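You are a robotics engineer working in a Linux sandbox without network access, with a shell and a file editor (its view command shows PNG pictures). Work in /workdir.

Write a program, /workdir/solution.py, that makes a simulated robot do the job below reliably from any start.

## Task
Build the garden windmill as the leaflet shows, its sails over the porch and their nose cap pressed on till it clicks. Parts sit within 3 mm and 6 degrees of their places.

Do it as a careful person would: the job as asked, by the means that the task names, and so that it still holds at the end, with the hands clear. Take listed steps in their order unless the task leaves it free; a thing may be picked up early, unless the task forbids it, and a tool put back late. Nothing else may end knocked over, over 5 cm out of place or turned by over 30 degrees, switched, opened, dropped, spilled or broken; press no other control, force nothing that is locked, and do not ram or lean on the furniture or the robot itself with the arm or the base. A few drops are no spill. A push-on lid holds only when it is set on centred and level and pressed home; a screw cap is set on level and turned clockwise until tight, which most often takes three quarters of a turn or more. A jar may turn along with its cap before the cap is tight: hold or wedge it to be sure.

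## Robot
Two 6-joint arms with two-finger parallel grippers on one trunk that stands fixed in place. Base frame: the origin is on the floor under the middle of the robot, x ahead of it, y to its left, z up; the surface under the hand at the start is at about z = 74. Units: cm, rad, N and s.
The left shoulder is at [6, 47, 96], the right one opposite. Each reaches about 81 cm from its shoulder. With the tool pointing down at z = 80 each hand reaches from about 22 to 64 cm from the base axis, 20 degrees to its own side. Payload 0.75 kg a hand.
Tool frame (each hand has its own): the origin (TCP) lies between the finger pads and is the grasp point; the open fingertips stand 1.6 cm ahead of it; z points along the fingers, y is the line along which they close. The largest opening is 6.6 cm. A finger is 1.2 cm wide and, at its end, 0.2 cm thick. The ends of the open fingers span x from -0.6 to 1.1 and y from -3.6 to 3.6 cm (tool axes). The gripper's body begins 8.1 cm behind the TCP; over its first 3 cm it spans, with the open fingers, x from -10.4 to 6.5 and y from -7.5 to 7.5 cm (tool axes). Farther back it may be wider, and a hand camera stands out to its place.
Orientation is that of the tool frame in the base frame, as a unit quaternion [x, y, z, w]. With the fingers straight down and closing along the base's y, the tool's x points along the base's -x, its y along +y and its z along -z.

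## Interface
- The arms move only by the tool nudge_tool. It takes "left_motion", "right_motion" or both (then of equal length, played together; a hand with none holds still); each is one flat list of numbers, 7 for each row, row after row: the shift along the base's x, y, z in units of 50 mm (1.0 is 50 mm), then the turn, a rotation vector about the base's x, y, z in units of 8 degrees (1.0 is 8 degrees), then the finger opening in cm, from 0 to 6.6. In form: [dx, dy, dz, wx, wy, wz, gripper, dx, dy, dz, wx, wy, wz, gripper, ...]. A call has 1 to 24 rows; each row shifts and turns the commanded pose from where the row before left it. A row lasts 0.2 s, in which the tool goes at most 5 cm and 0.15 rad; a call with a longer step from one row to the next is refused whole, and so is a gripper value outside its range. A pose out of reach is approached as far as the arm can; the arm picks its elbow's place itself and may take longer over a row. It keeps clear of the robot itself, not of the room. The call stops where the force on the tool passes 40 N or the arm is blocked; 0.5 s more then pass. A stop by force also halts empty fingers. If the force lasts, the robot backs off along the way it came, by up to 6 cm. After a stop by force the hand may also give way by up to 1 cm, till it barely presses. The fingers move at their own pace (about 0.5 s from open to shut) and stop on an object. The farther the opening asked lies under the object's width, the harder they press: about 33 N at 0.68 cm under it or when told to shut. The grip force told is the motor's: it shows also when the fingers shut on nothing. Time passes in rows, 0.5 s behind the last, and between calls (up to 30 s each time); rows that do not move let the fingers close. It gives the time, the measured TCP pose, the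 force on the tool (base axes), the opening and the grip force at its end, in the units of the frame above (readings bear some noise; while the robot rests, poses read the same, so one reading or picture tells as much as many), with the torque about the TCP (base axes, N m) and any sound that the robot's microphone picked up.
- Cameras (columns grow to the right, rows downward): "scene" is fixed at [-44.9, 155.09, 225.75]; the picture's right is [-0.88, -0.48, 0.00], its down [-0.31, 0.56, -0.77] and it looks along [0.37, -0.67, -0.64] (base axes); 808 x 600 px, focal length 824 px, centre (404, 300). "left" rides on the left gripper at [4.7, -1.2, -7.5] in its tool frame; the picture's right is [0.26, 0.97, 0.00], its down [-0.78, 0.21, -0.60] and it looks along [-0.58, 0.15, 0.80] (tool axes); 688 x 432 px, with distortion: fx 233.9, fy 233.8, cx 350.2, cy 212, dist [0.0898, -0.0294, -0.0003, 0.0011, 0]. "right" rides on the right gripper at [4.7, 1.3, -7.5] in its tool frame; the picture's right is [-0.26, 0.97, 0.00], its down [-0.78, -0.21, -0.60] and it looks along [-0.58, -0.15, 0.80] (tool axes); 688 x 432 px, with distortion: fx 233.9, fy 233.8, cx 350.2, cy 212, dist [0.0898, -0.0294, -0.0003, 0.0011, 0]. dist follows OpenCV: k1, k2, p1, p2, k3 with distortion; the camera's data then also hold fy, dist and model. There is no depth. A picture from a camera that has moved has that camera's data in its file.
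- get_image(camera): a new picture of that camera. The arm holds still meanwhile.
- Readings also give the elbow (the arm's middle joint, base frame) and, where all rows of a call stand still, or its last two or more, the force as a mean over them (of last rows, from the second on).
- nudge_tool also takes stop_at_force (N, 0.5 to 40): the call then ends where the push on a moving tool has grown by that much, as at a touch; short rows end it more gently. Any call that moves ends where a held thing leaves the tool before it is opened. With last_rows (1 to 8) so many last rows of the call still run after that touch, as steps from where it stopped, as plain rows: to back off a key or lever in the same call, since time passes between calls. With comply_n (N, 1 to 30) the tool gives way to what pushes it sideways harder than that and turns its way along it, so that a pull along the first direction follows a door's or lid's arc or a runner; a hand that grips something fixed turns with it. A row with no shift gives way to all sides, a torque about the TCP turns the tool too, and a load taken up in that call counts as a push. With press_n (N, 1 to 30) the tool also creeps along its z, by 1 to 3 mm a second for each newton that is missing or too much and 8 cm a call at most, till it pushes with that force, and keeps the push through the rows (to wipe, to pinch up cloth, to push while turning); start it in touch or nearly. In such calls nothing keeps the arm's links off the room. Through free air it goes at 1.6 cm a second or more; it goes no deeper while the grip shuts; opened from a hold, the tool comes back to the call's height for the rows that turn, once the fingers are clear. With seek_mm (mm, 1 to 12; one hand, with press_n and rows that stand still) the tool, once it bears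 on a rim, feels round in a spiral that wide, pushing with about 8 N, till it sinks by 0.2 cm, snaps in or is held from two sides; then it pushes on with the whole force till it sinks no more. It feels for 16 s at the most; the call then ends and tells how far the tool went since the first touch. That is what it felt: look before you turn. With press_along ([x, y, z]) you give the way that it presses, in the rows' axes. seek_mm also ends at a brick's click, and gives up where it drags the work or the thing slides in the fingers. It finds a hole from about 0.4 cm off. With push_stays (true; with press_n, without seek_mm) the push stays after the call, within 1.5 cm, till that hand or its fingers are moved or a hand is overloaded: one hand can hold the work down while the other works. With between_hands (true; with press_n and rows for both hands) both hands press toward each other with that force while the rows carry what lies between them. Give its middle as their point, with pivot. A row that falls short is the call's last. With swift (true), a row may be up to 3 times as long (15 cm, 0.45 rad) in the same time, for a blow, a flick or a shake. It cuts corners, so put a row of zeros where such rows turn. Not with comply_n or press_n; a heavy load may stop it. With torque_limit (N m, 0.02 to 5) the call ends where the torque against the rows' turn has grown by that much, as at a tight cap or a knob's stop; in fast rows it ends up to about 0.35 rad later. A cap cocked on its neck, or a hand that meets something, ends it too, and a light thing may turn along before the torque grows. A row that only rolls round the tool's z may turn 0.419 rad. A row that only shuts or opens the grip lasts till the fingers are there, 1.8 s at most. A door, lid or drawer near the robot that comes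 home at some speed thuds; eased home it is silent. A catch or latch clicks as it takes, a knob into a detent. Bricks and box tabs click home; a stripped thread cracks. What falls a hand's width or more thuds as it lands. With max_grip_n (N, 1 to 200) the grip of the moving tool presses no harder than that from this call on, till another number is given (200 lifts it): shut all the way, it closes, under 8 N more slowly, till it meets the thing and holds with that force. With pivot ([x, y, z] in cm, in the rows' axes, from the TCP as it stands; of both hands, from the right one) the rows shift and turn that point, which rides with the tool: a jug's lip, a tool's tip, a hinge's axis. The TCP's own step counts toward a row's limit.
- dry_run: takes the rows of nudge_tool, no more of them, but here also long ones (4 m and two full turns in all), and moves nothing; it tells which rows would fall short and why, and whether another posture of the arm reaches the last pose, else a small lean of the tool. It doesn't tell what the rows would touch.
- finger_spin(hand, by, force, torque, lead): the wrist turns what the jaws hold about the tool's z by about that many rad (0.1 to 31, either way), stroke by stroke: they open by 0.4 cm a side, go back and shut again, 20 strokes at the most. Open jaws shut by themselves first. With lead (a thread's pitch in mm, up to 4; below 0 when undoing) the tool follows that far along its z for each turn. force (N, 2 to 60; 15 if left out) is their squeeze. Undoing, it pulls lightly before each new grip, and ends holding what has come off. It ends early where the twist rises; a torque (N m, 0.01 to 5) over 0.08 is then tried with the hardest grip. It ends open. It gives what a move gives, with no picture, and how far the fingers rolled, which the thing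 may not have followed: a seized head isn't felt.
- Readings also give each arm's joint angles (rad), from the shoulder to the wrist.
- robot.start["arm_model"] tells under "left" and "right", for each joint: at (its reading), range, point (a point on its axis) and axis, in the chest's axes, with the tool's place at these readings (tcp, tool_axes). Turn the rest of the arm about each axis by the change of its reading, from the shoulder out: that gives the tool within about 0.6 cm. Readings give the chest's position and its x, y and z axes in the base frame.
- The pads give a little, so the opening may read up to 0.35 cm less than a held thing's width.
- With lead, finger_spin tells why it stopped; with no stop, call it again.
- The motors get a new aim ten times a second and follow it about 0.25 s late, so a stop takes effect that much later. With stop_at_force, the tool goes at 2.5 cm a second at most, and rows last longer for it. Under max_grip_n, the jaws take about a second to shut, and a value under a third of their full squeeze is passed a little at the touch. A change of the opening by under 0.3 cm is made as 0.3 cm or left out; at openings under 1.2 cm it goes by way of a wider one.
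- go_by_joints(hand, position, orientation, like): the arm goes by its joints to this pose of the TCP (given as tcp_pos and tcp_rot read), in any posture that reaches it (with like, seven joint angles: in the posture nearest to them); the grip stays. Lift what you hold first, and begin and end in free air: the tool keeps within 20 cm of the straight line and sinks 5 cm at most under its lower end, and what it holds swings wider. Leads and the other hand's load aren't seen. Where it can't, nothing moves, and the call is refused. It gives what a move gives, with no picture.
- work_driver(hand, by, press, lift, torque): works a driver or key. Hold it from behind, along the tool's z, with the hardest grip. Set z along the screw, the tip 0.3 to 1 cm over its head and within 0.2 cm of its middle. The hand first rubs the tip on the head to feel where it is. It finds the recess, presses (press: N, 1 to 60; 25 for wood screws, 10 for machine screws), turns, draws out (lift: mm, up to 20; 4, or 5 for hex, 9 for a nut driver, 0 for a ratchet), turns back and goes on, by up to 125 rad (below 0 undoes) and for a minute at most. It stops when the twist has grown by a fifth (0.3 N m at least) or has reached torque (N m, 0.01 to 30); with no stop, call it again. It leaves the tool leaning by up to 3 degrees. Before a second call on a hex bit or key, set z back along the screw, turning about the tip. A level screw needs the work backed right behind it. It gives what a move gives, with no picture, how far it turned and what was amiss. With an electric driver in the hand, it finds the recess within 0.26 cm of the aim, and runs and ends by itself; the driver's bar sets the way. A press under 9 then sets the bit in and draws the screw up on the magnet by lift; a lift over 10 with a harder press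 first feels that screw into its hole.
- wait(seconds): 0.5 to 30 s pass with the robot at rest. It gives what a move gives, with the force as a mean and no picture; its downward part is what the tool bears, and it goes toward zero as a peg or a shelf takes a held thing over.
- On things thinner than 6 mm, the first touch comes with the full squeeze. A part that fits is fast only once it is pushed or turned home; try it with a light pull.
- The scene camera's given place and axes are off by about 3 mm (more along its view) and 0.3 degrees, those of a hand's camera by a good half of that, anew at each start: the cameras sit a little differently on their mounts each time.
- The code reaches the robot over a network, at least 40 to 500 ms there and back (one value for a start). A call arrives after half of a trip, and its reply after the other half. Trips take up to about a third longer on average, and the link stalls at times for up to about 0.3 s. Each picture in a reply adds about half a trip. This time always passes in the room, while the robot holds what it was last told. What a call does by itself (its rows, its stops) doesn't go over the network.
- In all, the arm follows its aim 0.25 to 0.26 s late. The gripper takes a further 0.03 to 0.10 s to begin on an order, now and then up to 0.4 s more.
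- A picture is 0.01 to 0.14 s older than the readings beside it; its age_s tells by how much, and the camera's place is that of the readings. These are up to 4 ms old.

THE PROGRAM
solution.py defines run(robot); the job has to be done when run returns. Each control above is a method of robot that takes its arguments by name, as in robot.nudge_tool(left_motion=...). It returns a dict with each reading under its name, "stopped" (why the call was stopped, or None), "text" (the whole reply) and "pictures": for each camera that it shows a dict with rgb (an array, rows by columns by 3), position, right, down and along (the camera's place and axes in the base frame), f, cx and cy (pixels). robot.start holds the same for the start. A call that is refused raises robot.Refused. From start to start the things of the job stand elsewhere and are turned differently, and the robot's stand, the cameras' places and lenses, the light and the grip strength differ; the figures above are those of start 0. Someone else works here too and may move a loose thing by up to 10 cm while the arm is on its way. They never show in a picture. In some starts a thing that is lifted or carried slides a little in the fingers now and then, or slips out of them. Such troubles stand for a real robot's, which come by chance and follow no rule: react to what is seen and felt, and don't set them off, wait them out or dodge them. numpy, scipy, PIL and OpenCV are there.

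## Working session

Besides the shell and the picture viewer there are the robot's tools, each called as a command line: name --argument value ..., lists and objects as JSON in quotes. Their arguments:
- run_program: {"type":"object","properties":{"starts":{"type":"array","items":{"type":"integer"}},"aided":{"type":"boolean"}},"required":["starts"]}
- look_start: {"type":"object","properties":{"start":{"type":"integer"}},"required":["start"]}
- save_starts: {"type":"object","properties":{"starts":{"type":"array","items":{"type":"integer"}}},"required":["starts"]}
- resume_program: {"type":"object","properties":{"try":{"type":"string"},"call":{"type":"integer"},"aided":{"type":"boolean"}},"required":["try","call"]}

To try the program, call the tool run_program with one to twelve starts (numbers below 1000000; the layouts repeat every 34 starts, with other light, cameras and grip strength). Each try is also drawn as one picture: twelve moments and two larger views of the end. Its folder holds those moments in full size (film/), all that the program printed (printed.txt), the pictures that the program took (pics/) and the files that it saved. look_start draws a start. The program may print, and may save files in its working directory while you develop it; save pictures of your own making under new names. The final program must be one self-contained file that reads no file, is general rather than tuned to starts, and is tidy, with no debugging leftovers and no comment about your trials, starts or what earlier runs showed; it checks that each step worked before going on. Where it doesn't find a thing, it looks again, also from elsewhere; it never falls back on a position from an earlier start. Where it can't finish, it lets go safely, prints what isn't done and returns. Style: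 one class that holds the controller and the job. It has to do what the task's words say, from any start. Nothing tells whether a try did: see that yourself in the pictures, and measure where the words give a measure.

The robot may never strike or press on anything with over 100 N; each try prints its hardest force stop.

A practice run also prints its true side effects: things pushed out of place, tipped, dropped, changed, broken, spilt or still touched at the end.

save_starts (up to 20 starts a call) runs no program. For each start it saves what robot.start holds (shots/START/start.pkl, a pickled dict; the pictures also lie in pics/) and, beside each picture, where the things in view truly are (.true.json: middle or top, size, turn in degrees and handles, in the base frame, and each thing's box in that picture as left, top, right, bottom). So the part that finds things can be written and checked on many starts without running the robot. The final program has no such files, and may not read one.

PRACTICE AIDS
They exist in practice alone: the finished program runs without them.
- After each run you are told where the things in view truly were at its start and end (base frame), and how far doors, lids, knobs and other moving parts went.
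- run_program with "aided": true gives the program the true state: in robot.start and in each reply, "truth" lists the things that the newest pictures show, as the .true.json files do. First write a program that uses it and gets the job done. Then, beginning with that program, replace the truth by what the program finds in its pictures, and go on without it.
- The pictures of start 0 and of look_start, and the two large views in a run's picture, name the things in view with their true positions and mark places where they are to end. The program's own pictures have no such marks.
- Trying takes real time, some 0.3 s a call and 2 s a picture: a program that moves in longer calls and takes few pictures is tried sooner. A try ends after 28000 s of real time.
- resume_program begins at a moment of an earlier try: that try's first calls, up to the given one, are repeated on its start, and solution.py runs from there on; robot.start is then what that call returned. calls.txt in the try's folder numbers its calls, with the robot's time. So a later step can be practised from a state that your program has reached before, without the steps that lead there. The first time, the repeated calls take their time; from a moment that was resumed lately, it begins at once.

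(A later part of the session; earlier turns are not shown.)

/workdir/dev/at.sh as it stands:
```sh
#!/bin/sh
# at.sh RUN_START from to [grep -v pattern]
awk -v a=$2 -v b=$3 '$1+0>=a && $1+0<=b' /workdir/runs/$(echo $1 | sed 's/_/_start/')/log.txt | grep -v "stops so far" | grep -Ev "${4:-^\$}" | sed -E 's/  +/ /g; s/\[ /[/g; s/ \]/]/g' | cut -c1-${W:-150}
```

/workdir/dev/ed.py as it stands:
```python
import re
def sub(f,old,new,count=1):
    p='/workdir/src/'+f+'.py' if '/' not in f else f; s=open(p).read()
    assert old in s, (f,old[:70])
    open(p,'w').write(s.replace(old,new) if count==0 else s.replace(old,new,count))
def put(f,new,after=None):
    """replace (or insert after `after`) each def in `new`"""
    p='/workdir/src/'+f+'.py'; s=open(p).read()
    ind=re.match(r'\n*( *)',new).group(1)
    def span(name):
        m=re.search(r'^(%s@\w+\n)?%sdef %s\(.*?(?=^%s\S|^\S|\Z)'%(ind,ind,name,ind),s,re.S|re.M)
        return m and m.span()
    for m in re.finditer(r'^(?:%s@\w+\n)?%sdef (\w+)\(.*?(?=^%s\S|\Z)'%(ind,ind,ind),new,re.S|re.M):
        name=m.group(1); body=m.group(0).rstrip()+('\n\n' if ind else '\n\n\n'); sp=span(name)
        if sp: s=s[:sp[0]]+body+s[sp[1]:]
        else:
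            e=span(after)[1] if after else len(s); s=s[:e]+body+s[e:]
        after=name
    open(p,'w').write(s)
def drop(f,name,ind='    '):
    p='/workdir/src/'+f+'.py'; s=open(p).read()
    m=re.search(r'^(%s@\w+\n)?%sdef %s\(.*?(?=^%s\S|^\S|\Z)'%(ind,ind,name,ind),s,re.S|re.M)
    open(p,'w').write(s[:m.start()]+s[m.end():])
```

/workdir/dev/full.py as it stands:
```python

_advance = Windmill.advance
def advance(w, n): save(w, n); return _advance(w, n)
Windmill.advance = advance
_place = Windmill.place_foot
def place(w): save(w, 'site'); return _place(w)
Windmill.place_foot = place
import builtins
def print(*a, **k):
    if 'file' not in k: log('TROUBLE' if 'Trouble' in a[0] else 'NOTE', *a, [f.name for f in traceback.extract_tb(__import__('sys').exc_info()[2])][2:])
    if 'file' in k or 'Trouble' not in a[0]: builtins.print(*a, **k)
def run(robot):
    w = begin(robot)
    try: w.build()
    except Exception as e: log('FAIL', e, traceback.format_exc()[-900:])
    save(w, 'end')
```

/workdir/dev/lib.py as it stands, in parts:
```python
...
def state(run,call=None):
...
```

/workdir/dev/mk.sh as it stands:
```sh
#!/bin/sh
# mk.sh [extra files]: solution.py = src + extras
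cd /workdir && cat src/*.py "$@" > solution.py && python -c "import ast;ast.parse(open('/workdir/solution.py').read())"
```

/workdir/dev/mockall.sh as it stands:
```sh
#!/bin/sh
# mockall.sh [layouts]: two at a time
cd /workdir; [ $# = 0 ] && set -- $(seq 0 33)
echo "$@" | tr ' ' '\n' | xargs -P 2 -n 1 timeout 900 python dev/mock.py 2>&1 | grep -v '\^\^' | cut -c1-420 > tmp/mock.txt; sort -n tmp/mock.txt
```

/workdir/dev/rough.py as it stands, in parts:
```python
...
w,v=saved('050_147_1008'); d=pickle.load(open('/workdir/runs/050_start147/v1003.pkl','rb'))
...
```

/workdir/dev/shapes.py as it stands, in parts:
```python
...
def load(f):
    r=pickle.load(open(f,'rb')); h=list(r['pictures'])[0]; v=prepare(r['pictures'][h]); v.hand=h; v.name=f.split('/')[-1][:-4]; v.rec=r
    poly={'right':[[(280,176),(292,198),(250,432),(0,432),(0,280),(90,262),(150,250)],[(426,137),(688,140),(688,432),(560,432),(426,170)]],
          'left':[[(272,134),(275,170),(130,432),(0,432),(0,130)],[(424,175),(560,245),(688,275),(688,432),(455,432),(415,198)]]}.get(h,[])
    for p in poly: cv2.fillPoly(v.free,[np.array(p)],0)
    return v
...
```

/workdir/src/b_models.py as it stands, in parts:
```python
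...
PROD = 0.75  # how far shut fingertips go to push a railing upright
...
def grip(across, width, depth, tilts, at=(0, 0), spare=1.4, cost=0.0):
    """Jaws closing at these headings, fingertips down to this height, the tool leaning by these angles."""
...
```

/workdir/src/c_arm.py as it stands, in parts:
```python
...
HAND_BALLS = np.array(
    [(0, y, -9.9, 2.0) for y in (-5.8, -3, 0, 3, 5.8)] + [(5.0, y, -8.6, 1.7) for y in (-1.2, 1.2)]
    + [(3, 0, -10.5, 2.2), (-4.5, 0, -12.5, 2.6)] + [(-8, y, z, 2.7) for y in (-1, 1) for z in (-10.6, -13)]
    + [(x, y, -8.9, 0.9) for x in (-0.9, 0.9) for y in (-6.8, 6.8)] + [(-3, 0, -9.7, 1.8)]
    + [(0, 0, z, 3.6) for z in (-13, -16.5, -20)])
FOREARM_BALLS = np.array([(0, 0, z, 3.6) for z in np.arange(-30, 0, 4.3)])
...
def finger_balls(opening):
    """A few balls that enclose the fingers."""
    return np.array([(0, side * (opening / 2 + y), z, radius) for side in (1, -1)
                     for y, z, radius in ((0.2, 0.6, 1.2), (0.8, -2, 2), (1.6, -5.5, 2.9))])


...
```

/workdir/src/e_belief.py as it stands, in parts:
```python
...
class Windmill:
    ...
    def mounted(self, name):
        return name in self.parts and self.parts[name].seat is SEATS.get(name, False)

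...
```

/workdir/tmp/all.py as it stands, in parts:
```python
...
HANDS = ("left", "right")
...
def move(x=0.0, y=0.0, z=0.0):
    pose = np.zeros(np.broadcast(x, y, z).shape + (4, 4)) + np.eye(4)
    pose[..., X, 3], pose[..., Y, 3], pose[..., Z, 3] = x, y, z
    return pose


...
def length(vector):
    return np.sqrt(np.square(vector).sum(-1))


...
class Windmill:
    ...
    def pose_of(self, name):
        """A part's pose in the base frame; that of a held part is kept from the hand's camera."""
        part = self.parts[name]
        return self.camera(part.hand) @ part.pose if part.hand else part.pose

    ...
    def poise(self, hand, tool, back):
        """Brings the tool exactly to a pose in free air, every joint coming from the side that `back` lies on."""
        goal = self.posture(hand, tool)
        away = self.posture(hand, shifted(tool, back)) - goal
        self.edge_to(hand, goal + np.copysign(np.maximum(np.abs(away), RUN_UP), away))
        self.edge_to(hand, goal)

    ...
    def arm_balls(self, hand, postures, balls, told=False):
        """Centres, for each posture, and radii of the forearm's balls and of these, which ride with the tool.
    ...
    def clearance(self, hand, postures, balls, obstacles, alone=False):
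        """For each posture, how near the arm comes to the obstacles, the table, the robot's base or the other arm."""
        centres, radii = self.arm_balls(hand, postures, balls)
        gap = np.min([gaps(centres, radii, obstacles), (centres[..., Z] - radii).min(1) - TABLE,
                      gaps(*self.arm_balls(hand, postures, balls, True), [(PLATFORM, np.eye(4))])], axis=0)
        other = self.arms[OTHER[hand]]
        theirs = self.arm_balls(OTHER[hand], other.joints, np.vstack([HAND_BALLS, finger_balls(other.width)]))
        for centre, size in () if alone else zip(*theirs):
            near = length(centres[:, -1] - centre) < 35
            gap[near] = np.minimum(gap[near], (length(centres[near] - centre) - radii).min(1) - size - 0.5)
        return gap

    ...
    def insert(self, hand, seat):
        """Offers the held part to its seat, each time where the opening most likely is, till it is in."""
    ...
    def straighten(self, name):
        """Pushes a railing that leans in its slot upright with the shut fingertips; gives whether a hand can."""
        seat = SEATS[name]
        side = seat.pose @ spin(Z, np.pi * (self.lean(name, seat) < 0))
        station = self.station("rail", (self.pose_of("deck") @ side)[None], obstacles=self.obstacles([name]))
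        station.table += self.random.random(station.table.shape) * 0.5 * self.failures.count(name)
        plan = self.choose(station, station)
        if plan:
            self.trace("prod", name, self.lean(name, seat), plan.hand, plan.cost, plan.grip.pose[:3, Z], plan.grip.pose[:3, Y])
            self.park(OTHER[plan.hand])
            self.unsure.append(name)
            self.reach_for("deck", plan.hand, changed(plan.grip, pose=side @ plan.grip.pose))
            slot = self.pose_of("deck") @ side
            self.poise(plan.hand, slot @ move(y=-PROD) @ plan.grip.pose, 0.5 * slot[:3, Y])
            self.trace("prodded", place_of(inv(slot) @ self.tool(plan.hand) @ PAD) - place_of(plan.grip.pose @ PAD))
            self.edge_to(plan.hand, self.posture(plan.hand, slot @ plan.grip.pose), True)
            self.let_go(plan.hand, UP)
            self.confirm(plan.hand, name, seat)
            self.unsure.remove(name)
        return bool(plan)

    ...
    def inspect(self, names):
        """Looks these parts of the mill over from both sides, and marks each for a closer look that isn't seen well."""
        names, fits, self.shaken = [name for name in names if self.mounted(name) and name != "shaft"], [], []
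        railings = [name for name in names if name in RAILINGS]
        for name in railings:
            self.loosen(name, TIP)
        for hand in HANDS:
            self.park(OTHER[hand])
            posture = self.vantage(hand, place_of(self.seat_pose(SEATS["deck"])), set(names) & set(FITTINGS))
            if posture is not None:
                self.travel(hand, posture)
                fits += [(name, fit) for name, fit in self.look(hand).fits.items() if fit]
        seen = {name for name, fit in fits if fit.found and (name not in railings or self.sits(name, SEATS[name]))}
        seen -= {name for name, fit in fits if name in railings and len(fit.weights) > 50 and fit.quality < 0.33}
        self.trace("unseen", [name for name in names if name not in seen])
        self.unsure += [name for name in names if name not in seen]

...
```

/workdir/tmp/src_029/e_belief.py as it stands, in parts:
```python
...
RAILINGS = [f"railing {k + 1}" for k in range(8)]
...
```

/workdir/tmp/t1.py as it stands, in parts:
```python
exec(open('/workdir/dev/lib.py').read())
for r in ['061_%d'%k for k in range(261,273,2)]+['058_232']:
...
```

```bash
cd /workdir && python - <<'EOF'
import sys; sys.path.insert(0,'/workdir/dev')
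from ed import *
sub('h_job','''            slot = self.pose_of("deck") @ side
            self.poise(plan.hand, slot @ move(y=-PROD) @ plan.grip.pose, 0.5 * slot[:3, Y])
''','''            slot, dip = self.pose_of("deck") @ side, 0.1 + 0.1 * (self.failures.count(name) % 3)
            self.poise(plan.hand, slot @ move(0, -PROD, -dip) @ plan.grip.pose, slot[:3, :3] @ (0, 0.6, dip))
''')
EOF
n=$(grep -m1 "TROUBLE" runs/062_start277/log.txt | cut -d' ' -f1); W=190 dev/at.sh 062_277 $((n-3)) $((n+50)) "head pan\|cand" | head -60; grep -h -B3 "met something" runs/062_start274/log.txt | cut -c1-250;  grep -h -B3 "out of reach)" runs/062_start278/log.txt | cut -c1-330
```

```text
26 facing deck [546.55 0.]
26 facing floor [497.25 0.]
26 facing large [0. 1056.38]
26 facing medium [0. 802.91]
26 facing small [0. 874.64]
26 facing roof [0. 261.67]
26 facing porch [40.79 0.]
26 facing porch [0. 110.24]
26 facing deck [0. 968.9]
26 facing roof [0. 376.26]
26 facing small [0. 868.52]
26 facing foot [1618.47 0. 1645.39 1507.99]
26 facing medium [0. 806.25]
26 facing large [0. 1227.]
26 facing floor [0. 1536.1]
26 site [52.88 4.12 -1.78] [array([52.88, 4.12, 0.]), array([33., 5., 0.])] ['floor'] 19.28
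26 plan floor to None skew 0.00 right 1.64 3.70 0.17
29 look right foo:52 cre:70 roo:48 fin:64 flo:52
33 look right flo:48 foo:51 roo:54
33 at grip [0.19 0.17 -0.22 -0.01 0.01 0.]
35 look right flo:47 roo:53 foo:50
35 at grip [0.01 0.06 0.14 -0. 0. -0.]
38 look right foo:49 roo:47 fin:66 flo:49
38 held 3.71 [-0.08 0.02 -0.1 -0. -0.01 0.]
41 look right blo:77 cre:56 red:69 flo:40
45 look right cre:55 blo:74 red:70 flo:38
45 hover [0. 0. 0.35] [0.07 -0.02 0.4 -0. -0. 0.] [-0.03 -0. -0.03]
46 lower [-0.04 -0.05 0.03 -0. -0. -0.] [0. 0. 0.]
47 look right cre:56 blo:77 flo:37
```

```bash
cd /workdir && n=$(grep -m1 "left the tool" runs/062_start277/log.txt | cut -d' ' -f1); W=170 dev/at.sh 062_277 $((n-1)) $((n+38)) "head pan\|cand" | head -42; grep -h "LAG" runs/062_start274/log.txt | cut -c1-250;  grep -h -A1 "out of reach" runs/062_start278/log.txt | cut -c1-330
```

```text
784 look right red:35 blo:84 cre:60 fin:50 flo:42
784 held 3.70 [0.01 0.03 0.02 -0.01 0.01 0.]
785 NOTE heard: thud
785 NOTE stopped in row 19 (right hand): the held thing left the tool; the commanded pose is now the measured one
785 LAG right 14.38 [0.67 0.58 1.11 0.33 1.18 -0.97] [251.4 -20.06 -142.25 -78.94 55.14 280.77] [-4.5, -2.4, -0.7] [46.66, -6.9, 96.33] follow
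795 cand green [49.42 -8.57 74.] 18.39 0.11 0.51 1.00
795 cand green [49.39 -8.6 74.27] 15.28 0.120239146 0.54 1.00
795 cand green [49.38 -8.73 74.23] 14.85 0.118308306 0.53 1.00
795 cand green [49.4 -8.61 74.26] 15.23 0.12056085 0.54 1.00
795 cand green [49.38 -8.74 74.23] 14.76 0.11766357 0.53 1.00
795 cand green [49.37 -8.59 74.3] 15.25 0.118452065 0.53 1.00
795 cand green [49.38 -8.72 74.21] 15.01 0.11924445 0.53 1.00
795 cand green [49.38 -8.6 74.27] 15.25 0.12036506 0.54 1.00
795 cand green [49.37 -8.68 74.3] 15.07 0.121880956 0.53 1.00
795 cand green [49.38 -8.72 74.21] 14.96 0.11934301 0.54 1.00
795 cand green [49.38 -8.69 74.3] 15.11 0.12151485 0.54 1.00
795 cand green [49.38 -8.71 74.22] 15.02 0.119621314 0.54 1.00
795 cand green [49.37 -8.74 74.23] 14.70 0.1178137 0.53 1.00
795 cand green [49.38 -8.69 74.34] 15.04 0.11950347 0.53 1.00
795 cand green [49.37 -8.67 74.36] 15.17 0.11881832 0.53 1.00
795 cand green [49.38 -8.59 74.29] 15.21 0.11874241 0.53 1.00
795 cand green [49.37 -8.68 74.32] 15.12 0.12057469 0.54 1.00
795 cand green [49.38 -8.69 74.32] 15.09 0.12010834 0.53 1.00
795 cand green [49.38 -8.7 74.22] 15.17 0.11955423 0.53 1.00
795 cand green [49.37 -8.71 74.23] 15.03 0.11919824 0.53 1.00
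795 cand green [49.39 -8.73 74.21] 14.86 0.11918801 0.53 1.00
795 cand green [49.38 -8.71 74.21] 15.12 0.11992395 0.54 1.00
795 cand green [49.38 -8.72 74.21] 14.98 0.11936188 0.54 1.00
795 cand green [49.38 -8.6 74.27] 15.29 0.120174386 0.53 1.00
795 cand green [49.38 -8.6 74.29] 15.25 0.11906693 0.54 1.00
795 cand green [49.36 -8.59 74.32] 15.22 0.11725474 0.54 1.00
795 cand green [49.36 -8.66 74.39] 15.18 0.11691 0.53 1.00
795 cand green [49.37 -8.59 74.32] 15.17 0.11732853 0.53 1.00
795 cand green [49.38 -8.6 74.28] 15.28 0.11983987 0.53 1.00
795 cand green [49.39 -8.73 74.21] 14.92 0.11914245 0.54 1.00
795 cand green [49.38 -8.69 74.33] 15.13 0.11998875 0.53 1.00
795 cand green [49.37 -8.73 74.24] 14.89 0.11777272 0.54 1.00
795 cand green [49.37 -8.67 74.36] 15.09 0.11820546 0.53 1.00
795 cand green [49.37 -8.73 74.24] 14.89 0.11777499 0.54 1.00
795 cand green [49.26 -8.72 74.44] 14.93 0.10586503 0.53 1.00
795 facing floor [0. 631.28]
799 look left rac:43 dec:42 foo:32 lar:57 med:49 sma:56 rai5:44 rai6:47 rai4:43 rai7:51 cre:14 rai8:53 flo:47 rai2:39 rai3:45
84 LAG left 1.24 [-0.66  0.81  1.18 -0.52  0.75  1.05] [-1.37 20.48 -1.75  4.75  0.    0.  ] [-8.6, 8.9, 11.2] [50.7, 3.74, 83.49] edge
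86 LAG left 1.76 [-0.66  0.81  1.18 -0.52  0.74  1.06] [ 0.   21.31  8.85  8.88  0.    2.58] [-2.1, 2.7, 17.7] [50.77, 3.72, 83.47] edge
313 LAG left 0.62 [-1.23  0.94  0.62  0.22  1.29  2.37] [ -1.63   0.    18.83   0.   -12.9    0.  ] [-4.4, 16.6, -1.4] [31.2, -11.53, 90.42] follow
849 LAG right 0.71 [ 0.15  0.9   1.05  0.17  1.27 -1.61] [  0.     0.    21.15   0.7  -12.98  -4.47] [1.9, 0.5, 2.3] [58.52, -36.01, 79.34] follow
944 NOTE right hand out of reach, approached as far as the arm can: row 1 (row 1: the arm would meet the other arm; short by 0.6 cm and 0.017 rad)
950   look right dec:22 sha:60 cre:75 rac:61 rai8:44 rai1:65 rai7:46 nos:45 roo:54
--
983 NOTE right hand out of reach, approached as far as the arm can: row 3 (row 3: the arm would meet the other arm; short by 0.4 cm and 0.0 rad)
989   look right dec:14 sha:62 cre:78 rac:63 rai8:48 rai7:46 nos:46 roo:51
--
1023 NOTE right hand out of reach, approached as far as the arm can: row 4 (row 4: the arm would meet the other arm; short by 0.4 cm and 0.0 rad)
1023 LAG right 0.74 [0.83 0.49 1.05 0.02 1.69 0.63] [  0.     0.    25.04   5.99 -20.64  -1.35] [1.6, 1.3, 3.5] [37.84, -11.76, 100.54] follow
```

```bash
cd /workdir && cat dev/at.sh; awk '$1>=796 && $1<=830' runs/062_start277/log.txt | grep -v " cand " | cut -c1-150 | head -40; echo; awk '$1>=72 && $1<=100' runs/062_start274/log.txt | grep -v " cand " | cut -c1-170; echo; awk '$1>=934 && $1<=946' runs/062_start278/log.txt | grep -v " cand " | cut -c1-150
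```

```text
#!/bin/sh
# at.sh RUN_START from to [grep -v pattern]
awk -v a=$2 -v b=$3 '$1+0>=a && $1+0<=b' /workdir/runs/$(echo $1 | sed 's/_/_start/')/log.txt | grep -v "stops so far" | grep -Ev "${4:-^\$}" | sed -E 's/  +/ /g; s/\[ /[/g; s/ \]/]/g' | cut -c1-${W:-150}
799   look left rac:43 dec:42 foo:32 lar:57 med:49 sma:56 rai5:44 rai6:47 rai4:43 rai7:51 cre:14 rai8:53 flo:47 rai2:39 rai3:45
802   look right dec:38 foo:27 lar:59 med:44 roo:51 flo:66 sma:55 cre:16 rac:6 rai1:49 rai8:41 rai2:38 rai7:42 rai6:43 rai4:34 rai3:40 por:2 nos:55
802 unseen ['porch']
804 upset porch 1 [ 0.29 -0.42 -0.09  0.   -0.02 -0.04] 7.04
804   look right flo:48 roo:58 foo:30 por:58 dec:54 lar:49 rai1:51 rai2:55 rai8:42 med:51 rai4:36 rai7:51 rai3:37
806   look right cre:15 roo:63 rac:45 flo:43 nos:71 foo:24 por:29 dec:51 lar:48 med:37 sma:59 rai8:60 rai1:31 rai7:33 rai3:31 rai2:42
806 review porch 2
809   look left rac:15 flo:42 foo:42 dec:55 lar:45 med:44 sma:39 rai5:52 rai4:59 rai6:32 rai8:32 rai7:23 rai2:25 rai3:17
811   look left cre:12 flo:52 rac:57 roo:65 foo:33 dec:54 lar:49 med:53 sma:52 rai4:58 rai3:50 rai5:47 rai7:40 rai6:39 rai2:37 rai1:33
811 review foot 2
814 upset porch 1 [-0.19  0.16  0.33 -0.04 -0.    0.05] 2.18
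814   look right foo:22 dec:45 flo:60 lar:33 med:45 sma:37 rai2:35 rai1:36 roo:54 rai8:31 nos:73 rai6:11 rai7:12 rai4:17 por:29
816   look right dec:46 roo:68 foo:27 lar:53 rai8:57 med:48 rai1:48 flo:56 rai7:38 sma:55 rai6:41 rai2:38 rai3:30 nos:72 rai4:34 por:23
818   look right foo:24 cre:16 dec:52 roo:60 rac:41 med:39 lar:32 sma:57 rai8:62 flo:44 rai1:34 nos:73 rai3:33 rai2:45 por:34
818 review porch 1
821   look left cre:12 flo:52 rac:58 roo:64 foo:34 dec:53 lar:47 med:54 sma:49 rai4:55 rai3:50 rai5:48 rai6:32 rai7:37 rai2:28 rai1:33
823   look left rac:19 flo:43 foo:44 dec:55 lar:45 med:47 sma:36 rai5:50 rai4:58 rai6:34 rai8:31 rai7:23 rai2:26
823 review foot 2
826 upset porch 1 [-0.09 -0.37 -0.05 -0.1   0.03 -0.  ] 4.52
826   look right foo:26 dec:43 flo:56 cre:20 roo:63 lar:38 med:50 sma:46 rai1:47 rai8:36 nos:68 rai2:40 rai4:30 rai6:18 rai3:28 por:34
828 upset porch 1 [ 0.23 -0.05 -0.16 -0.06 -0.09  0.06] 4.17
828   look right foo:32 dec:55 lar:39 med:39 sma:52 rai1:44 rai2:42 rai8:27 rai7:24 nos:61 rai4:34 por:31
828 review porch 2

72 lower [ 0.03  0.02  0.05 -0.   -0.    0.  ] [0. 0. 0.]
73   look right fin:51 flo:46
78   look right blo:61 fin:58 cre:42 flo:59
78 left floor True [ 0.02  0.    0.03 -0.02  0.    0.  ]
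81 upset foot 1 [-0.28 -2.51 -0.03 -0.    0.    0.01] 67.13
81   look left red:56 cre:60 roo:35 foo:59
84 LAG left 1.24 [-0.66  0.81  1.18 -0.52  0.75  1.05] [-1.37 20.48 -1.75  4.75  0.    0.  ] [-8.6, 8.9, 11.2] [50.7, 3.74, 83.49] edge
85   look left foo:1 cre:61 red:51
85 at grip [-0.9   0.22 -0.98 -0.01 -0.02  0.  ]
86 LAG left 1.76 [-0.66  0.81  1.18 -0.52  0.74  1.06] [ 0.   21.31  8.85  8.88  0.    2.58] [-2.1, 2.7, 17.7] [50.77, 3.72, 83.47] edge
91   look left rac:44 roo:64 rai8:42 cre:62 por:61 rai6:40 nos:60 red:47 foo:1
93   look left rac:36 rai8:25 nos:78 foo:3
93 review foot -2

934   look right blo:77 cre:73 red:67 foo:38 fin:66 roo:57
934 held 5.71 [ 0.04  0.02 -0.14 -0.    0.01  0.  ]
937   look right dec:27 sha:53 cre:79 rac:59 blo:70 rai8:59 rai1:70 rai7:47 nos:52 roo:53
938 LAG left 0.80 [-1.26  0.68  0.45  0.53  1.8  -0.68] [ -1.28   0.    27.97   0.36 -13.59 -11.74] [-3.8, 12.9, -5.8] [31.65, -1.15, 111.11] follow
940   look left dec:45 rac:65 sha:42 flo:45 sma:71 med:56 cre:70 lar:77 rai6:41 rai5:54 rai3:57 rai7:80 roo:57
941   look right dec:26 sha:66 cre:79 rac:62 blo:70 rai8:61 rai1:77 rai7:46 nos:47 roo:53
943 refused
944 NOTE right hand out of reach, approached as far as the arm can: row 1 (row 1: the arm would meet the other arm; short by 0.6 cm and 0.017 rad)
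```

```bash
cd /workdir && grep -n "FITTINGS" src/*.py | cut -c1-170; grep -l "meet the other arm" runs/0[456]*/log.txt; cat > tmp/t4.py <<'EOF'
exec(open('/workdir/dev/lib.py').read())
w=state('062_278')
d='/workdir/runs/062_start278/'
for c in (944,983,1023):
    J={}
    for f in sorted(glob.glob(d+'v*.pkl')):
        if c-8<int(f[-8:-4])<c: v=pickle.load(open(f,'rb')); J[v['hand']]=v['arm'].joints
    if c==1023: J['right']=np.array([0.83,0.49,1.05,0.02,1.69,0.63])
    B=np.vstack([HAND_BALLS,finger_balls(6)])
    (a,ra),(b,rb)=[w.arm_balls(h,J[h],B,True) for h in HANDS]
    D=length(a[:,None]-b)-ra[:,None]-rb; i,j=np.unravel_index(D.argmin(),D.shape); A=np.vstack([FOREARM_BALLS,B])
    print(c,J,D.min(),i,A[i],j,A[j])
EOF
python tmp/t4.py
```

```text
src/e_belief.py:22:FITTINGS = ["porch", "finial"] + RAILINGS
src/h_job.py:78:        hand, loose = self.nearer_hand(point), name in FITTINGS + ["deck"] and self.mounted(name)
src/h_job.py:571:            posture = self.vantage(hand, place_of(self.seat_pose(SEATS["deck"])), set(names) & set(FITTINGS))
runs/062_start278/log.txt
944 {'right': array([0.83, 0.48, 1.06, 0.01, 1.7 , 0.63]), 'left': array([-1.34,  0.74,  0.68,  0.57,  1.37, -1.01])} 2.400287142240425 16 [ -8.   -1.  -10.6   2.7] 5 [ 0.   0.  -8.5  3.6]
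983 {'right': array([0.83, 0.49, 1.05, 0.02, 1.7 , 0.64]), 'left': array([-1.34,  0.76,  0.64,  0.57,  1.39, -1.01])} 2.1631222404098414 16 [ -8.   -1.  -10.6   2.7] 5 [ 0.   0.  -8.5  3.6]
1023 {'right': array([0.83, 0.49, 1.05, 0.02, 1.69, 0.63]), 'left': array([-1.34,  0.76,  0.64,  0.57,  1.39, -1.01])} 1.8973186863368707 16 [ -8.   -1.  -10.6   2.7] 5 [ 0.   0.  -8.5  3.6]
```

```bash
cd /workdir && python - <<'EOF'
import sys; sys.path.insert(0,'/workdir/dev')
from ed import *
sub('e_belief','FITTINGS = ["porch", "finial"] + RAILINGS','FITTINGS = ["finial"] + RAILINGS\nSHELTERED = ["porch", "shaft"]  # shut in by the parts that follow them')
sub('h_job','''        names, fits, self.shaken = [name for name in names if self.mounted(name) and name != "shaft"], [], []''',
'''        names, fits, self.shaken = [name for name in names if self.mounted(name) and name not in SHELTERED], [], []''')
sub('g_plan','.min(1) - size - 0.5)','.min(1) - size - 1)')
EOF
sed -n 62,135p src/e_belief.py | head -60; grep -n "def look" -A62 src/e_belief.py
```

```text
DETOUR = 2.0  # the cost of setting a part down on its way
HANDY = 12.0  # ways that cost more than this are a last resort

# Spreads of a pose: along x, y and z, then about them.
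SLIP = (0.3, 0.03, 0.3, 0.03, 0.15, 0.02)  # of a part that has slid in the fingers
NUDGE = (0.5, 0.5, 0.02, 0.002, 0.002, 0.12)  # of one that has been pushed over the table
TIP = (0.03, 0.05, 0.03, 0.1, 0.015, 0.005)  # of one that has tipped about an edge
JOLT = (0.4, 0.4, 0.3, 0.08, 0.08, 0.1)  # of one that has moved in any way
GLIMPSE = (6, 6, 0.02, 0.002, 0.002, 0.2)  # of one that has been seen before the arms are known
ARM_DOUBTS = dict(base=(0.35, 0.35, 0.35, 0.007, 0.007, 0.007), offsets=(0.015, 0.015, 0.015, 0.045, 0.04, 0.045),
                  mount=(0.17, 0.17, 0.35, 0.003, 0.003, 0.003), sway=(0.025, 0.025, 0.025, 0.002, 0.002, 0.002))


class Windmill:
    """The controller and the job.

    `parts` and `arms` hold what is believed. Each has slots of six errors in the covariance `doubt`. Things in `unsure`
    are looked for again, and those in `shaken` are looked over, before the work goes on.
    """

    def __init__(self, robot):
        self.robot = robot
        self.random = np.random.default_rng(0)
        self.parts, self.arms, self.reversible, self.table = {}, {}, {}, None
        self.unsure, self.shaken, self.failures, self.reviewed = [], [], [], None
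        self.sited = self.snapped = self.trued = False
        names = [(hand, kind) for hand in HANDS for kind in ARM_DOUBTS] + ["foot"] + STEPS + FIXTURES
        self.slots = {name: slice(6 * k, 6 * k + 6) for k, name in enumerate(names)}
        self.doubt = np.zeros((6 * len(names), 6 * len(names)))
        for hand in HANDS:
            joints = np.delete(robot.start["arm_model"][hand]["at"], 2) * JOINT_SIGNS[hand]
            mount = inv(SHOULDERS[hand] @ joint_frames(joints)[-1]) @ camera_pose(robot.start["pictures"][hand])
            self.arms[hand] = Bag(base=SHOULDERS[hand], offsets=np.zeros(6), mount=mount, sway=np.eye(4),
                                  told_mount=mount, joints=joints, aim=joints, in_step=False, parked=False,
                                  opening=WIDEST, width=WIDEST, gauge=0, load=None, grip=None, origin=None, tries=0,
                                  push=np.zeros(6))
        self.doubt_arms()

    # ------------------------------------------------------------ what is believed to be where

    def doubt_arms(self):
        """Takes the arms to be known no better than their readings tell."""
        for hand in HANDS:
            for kind, spread in ARM_DOUBTS.items():
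                self.tie((hand, kind), np.diag(np.square(spread)))

    def mistrust_arms(self):
        """Allows that what has been learnt about the arms is wrong, so that the next pictures can set it right."""
        for hand in HANDS:
            for kind, share in dict(base=0.6, offsets=0.15, mount=1).items():
                slot = self.slots[hand, kind]
                self.doubt[slot, slot] += np.diag(np.square(ARM_DOUBTS[kind])) * share ** 2

    def tie(self, name, noise, source=None):
        """Makes the error of a state that of `source`, a linear map of all errors, plus noise."""
        slot = self.slots[name]
        source = np.zeros((6, len(self.doubt))) if source is None else source
        shared = source @ self.doubt
        self.doubt[slot], self.doubt[:, slot] = shared, shared.T
        self.doubt[slot, slot] = shared @ source.T + noise
348:    def look(self, hand, **upsets):
349-        """Takes a picture and learns from every part in it, the largest first and those that may have moved last."""
350-        view, ranks = self.snap(hand), {}
351-        for name, part in self.parts.items():
352-            points = apply(inv(view.pose) @ self.pose_of(name), part.model.bulk.points)
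353-            pixels = project(view, points)
354-            pixels = pixels[lookup(view.whole if part.hand else view.free, pixels) > 0]
355-            if len(pixels) > 2 and name != "leaflet" and length(points).min() < 45:
356-                may_have_moved = bool(upsets.keys() & self.chain(name))
357-                ranks[name] = may_have_moved, name not in upsets, -length(np.ptp(pixels, axis=0))
358-        names = sorted(ranks, key=ranks.get)
359-        fits = {name: self.observe(view, name) for name in names if not ranks[name][0]}
360-        seen = {self.chain(name)[-1] for name, fit in fits.items() if fit and fit.found}
361-        missed = {self.chain(name)[-1] for name, fit in fits.items() if fit} - seen
362-        if len(missed) > len(seen) + 2:  # they can't all have moved
363-            self.trace("blind", hand, missed, seen)
364-            self.mistrust_arms()
365-            fits = {}
366-        fits.update({name: self.observe(view, name, upset=upsets.get(name)) for name in names if name not in fits})
367-        view.fits, view.found = fits, [name for name, fit in fits.items() if fit and fit.found]
368-        self.count_misses(view)
369-        return view
370-
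371-    def count_misses(self, view):
372-        """Marks things on the table to be looked for again once three pictures in a row show nothing of them."""
373-        for name, fit in view.fits.items():
374-            part = self.parts[name]
375-            if fit and not (part.hand or part.seat):
376-                part.misses = 0 if set(self.pile(name)) & set(view.found) else part.misses + (fit.quality < 0.1)
377-                if part.misses >= 3 and name not in self.unsure:
378-                    self.unsure.append(name)
379-
380-    def pin(self, motion, off, spread):
381-        """Learns that a twist, believed to be `off`, is in fact nil within this spread."""
382-        information = np.diag(np.power(spread, -2.0))
383-        self.correct(motion, information, -information @ off)
384-
385-    @staticmethod
386-    def fit_noise(view, thing, pose):
387-        """The error that a fit keeps however many edges it has, from blur and flaws of the model."""
388-        sight = place_of(inv(pose) @ view.pose) - thing.middle
389-        across = 0.004 + 0.1 * length(sight) / view.f
390-        noise = np.diag(np.repeat([across ** 2, (0.001 + 0.7 * across / thing.radius) ** 2], 3))
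391-        noise[:3, :3] += np.outer(sight, sight) * (0.7 * across / thing.radius) ** 2
392-        return adjoint(move(*thing.middle)) @ noise @ adjoint(move(*thing.middle)).T
393-
394-    def mark_claimed(self, views, under=()):
395-        """Marks what known parts account for; those named as `under` count as ground to stand on."""
396-        for view in views:
397-            view.pose = self.camera(view.hand, view.joints)
398-            view.unclaimed, view.ground = view.free.copy(), view.wood.copy()
399-            for name, part in self.parts.items():
400-                mask = np.ones_like(view.free) if name in under else view.unclaimed
401-                for corners, _ in part.model.bulk.shapes:
402-                    blank_out(view, mask, apply(inv(view.pose) @ self.pose_of(name), corners), 1)
403-                for paint in np.unique(part.model.paints, axis=0) if name in under else ():
404-                    like = likeness(view, view.tone[mask == 0], paint, np.float32(1))
405-                    view.ground[mask == 0] = np.maximum(view.ground[mask == 0], like)
406-
407-    def on_table(self, points, margin=0.5):
408-        return (np.abs(apply(inv(self.table), points)) < TABLE_HALF - margin)[..., :2].all(-1)
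409-
410-    def judge(self, found, thing, rest=np.eye(4), slack=1.5):
```

```bash
cd /workdir && dev/mk.sh dev/debug.py dev/full.py dev/prod.py && timeout 550 dev/mockall.sh 13 14 2>&1 | tail -3
```

```text
13 calls 1346 165s carries 23 slides 3 missing [] [] 0
14 calls 1345 143s carries 23 slides 3 missing [] [] 0
```

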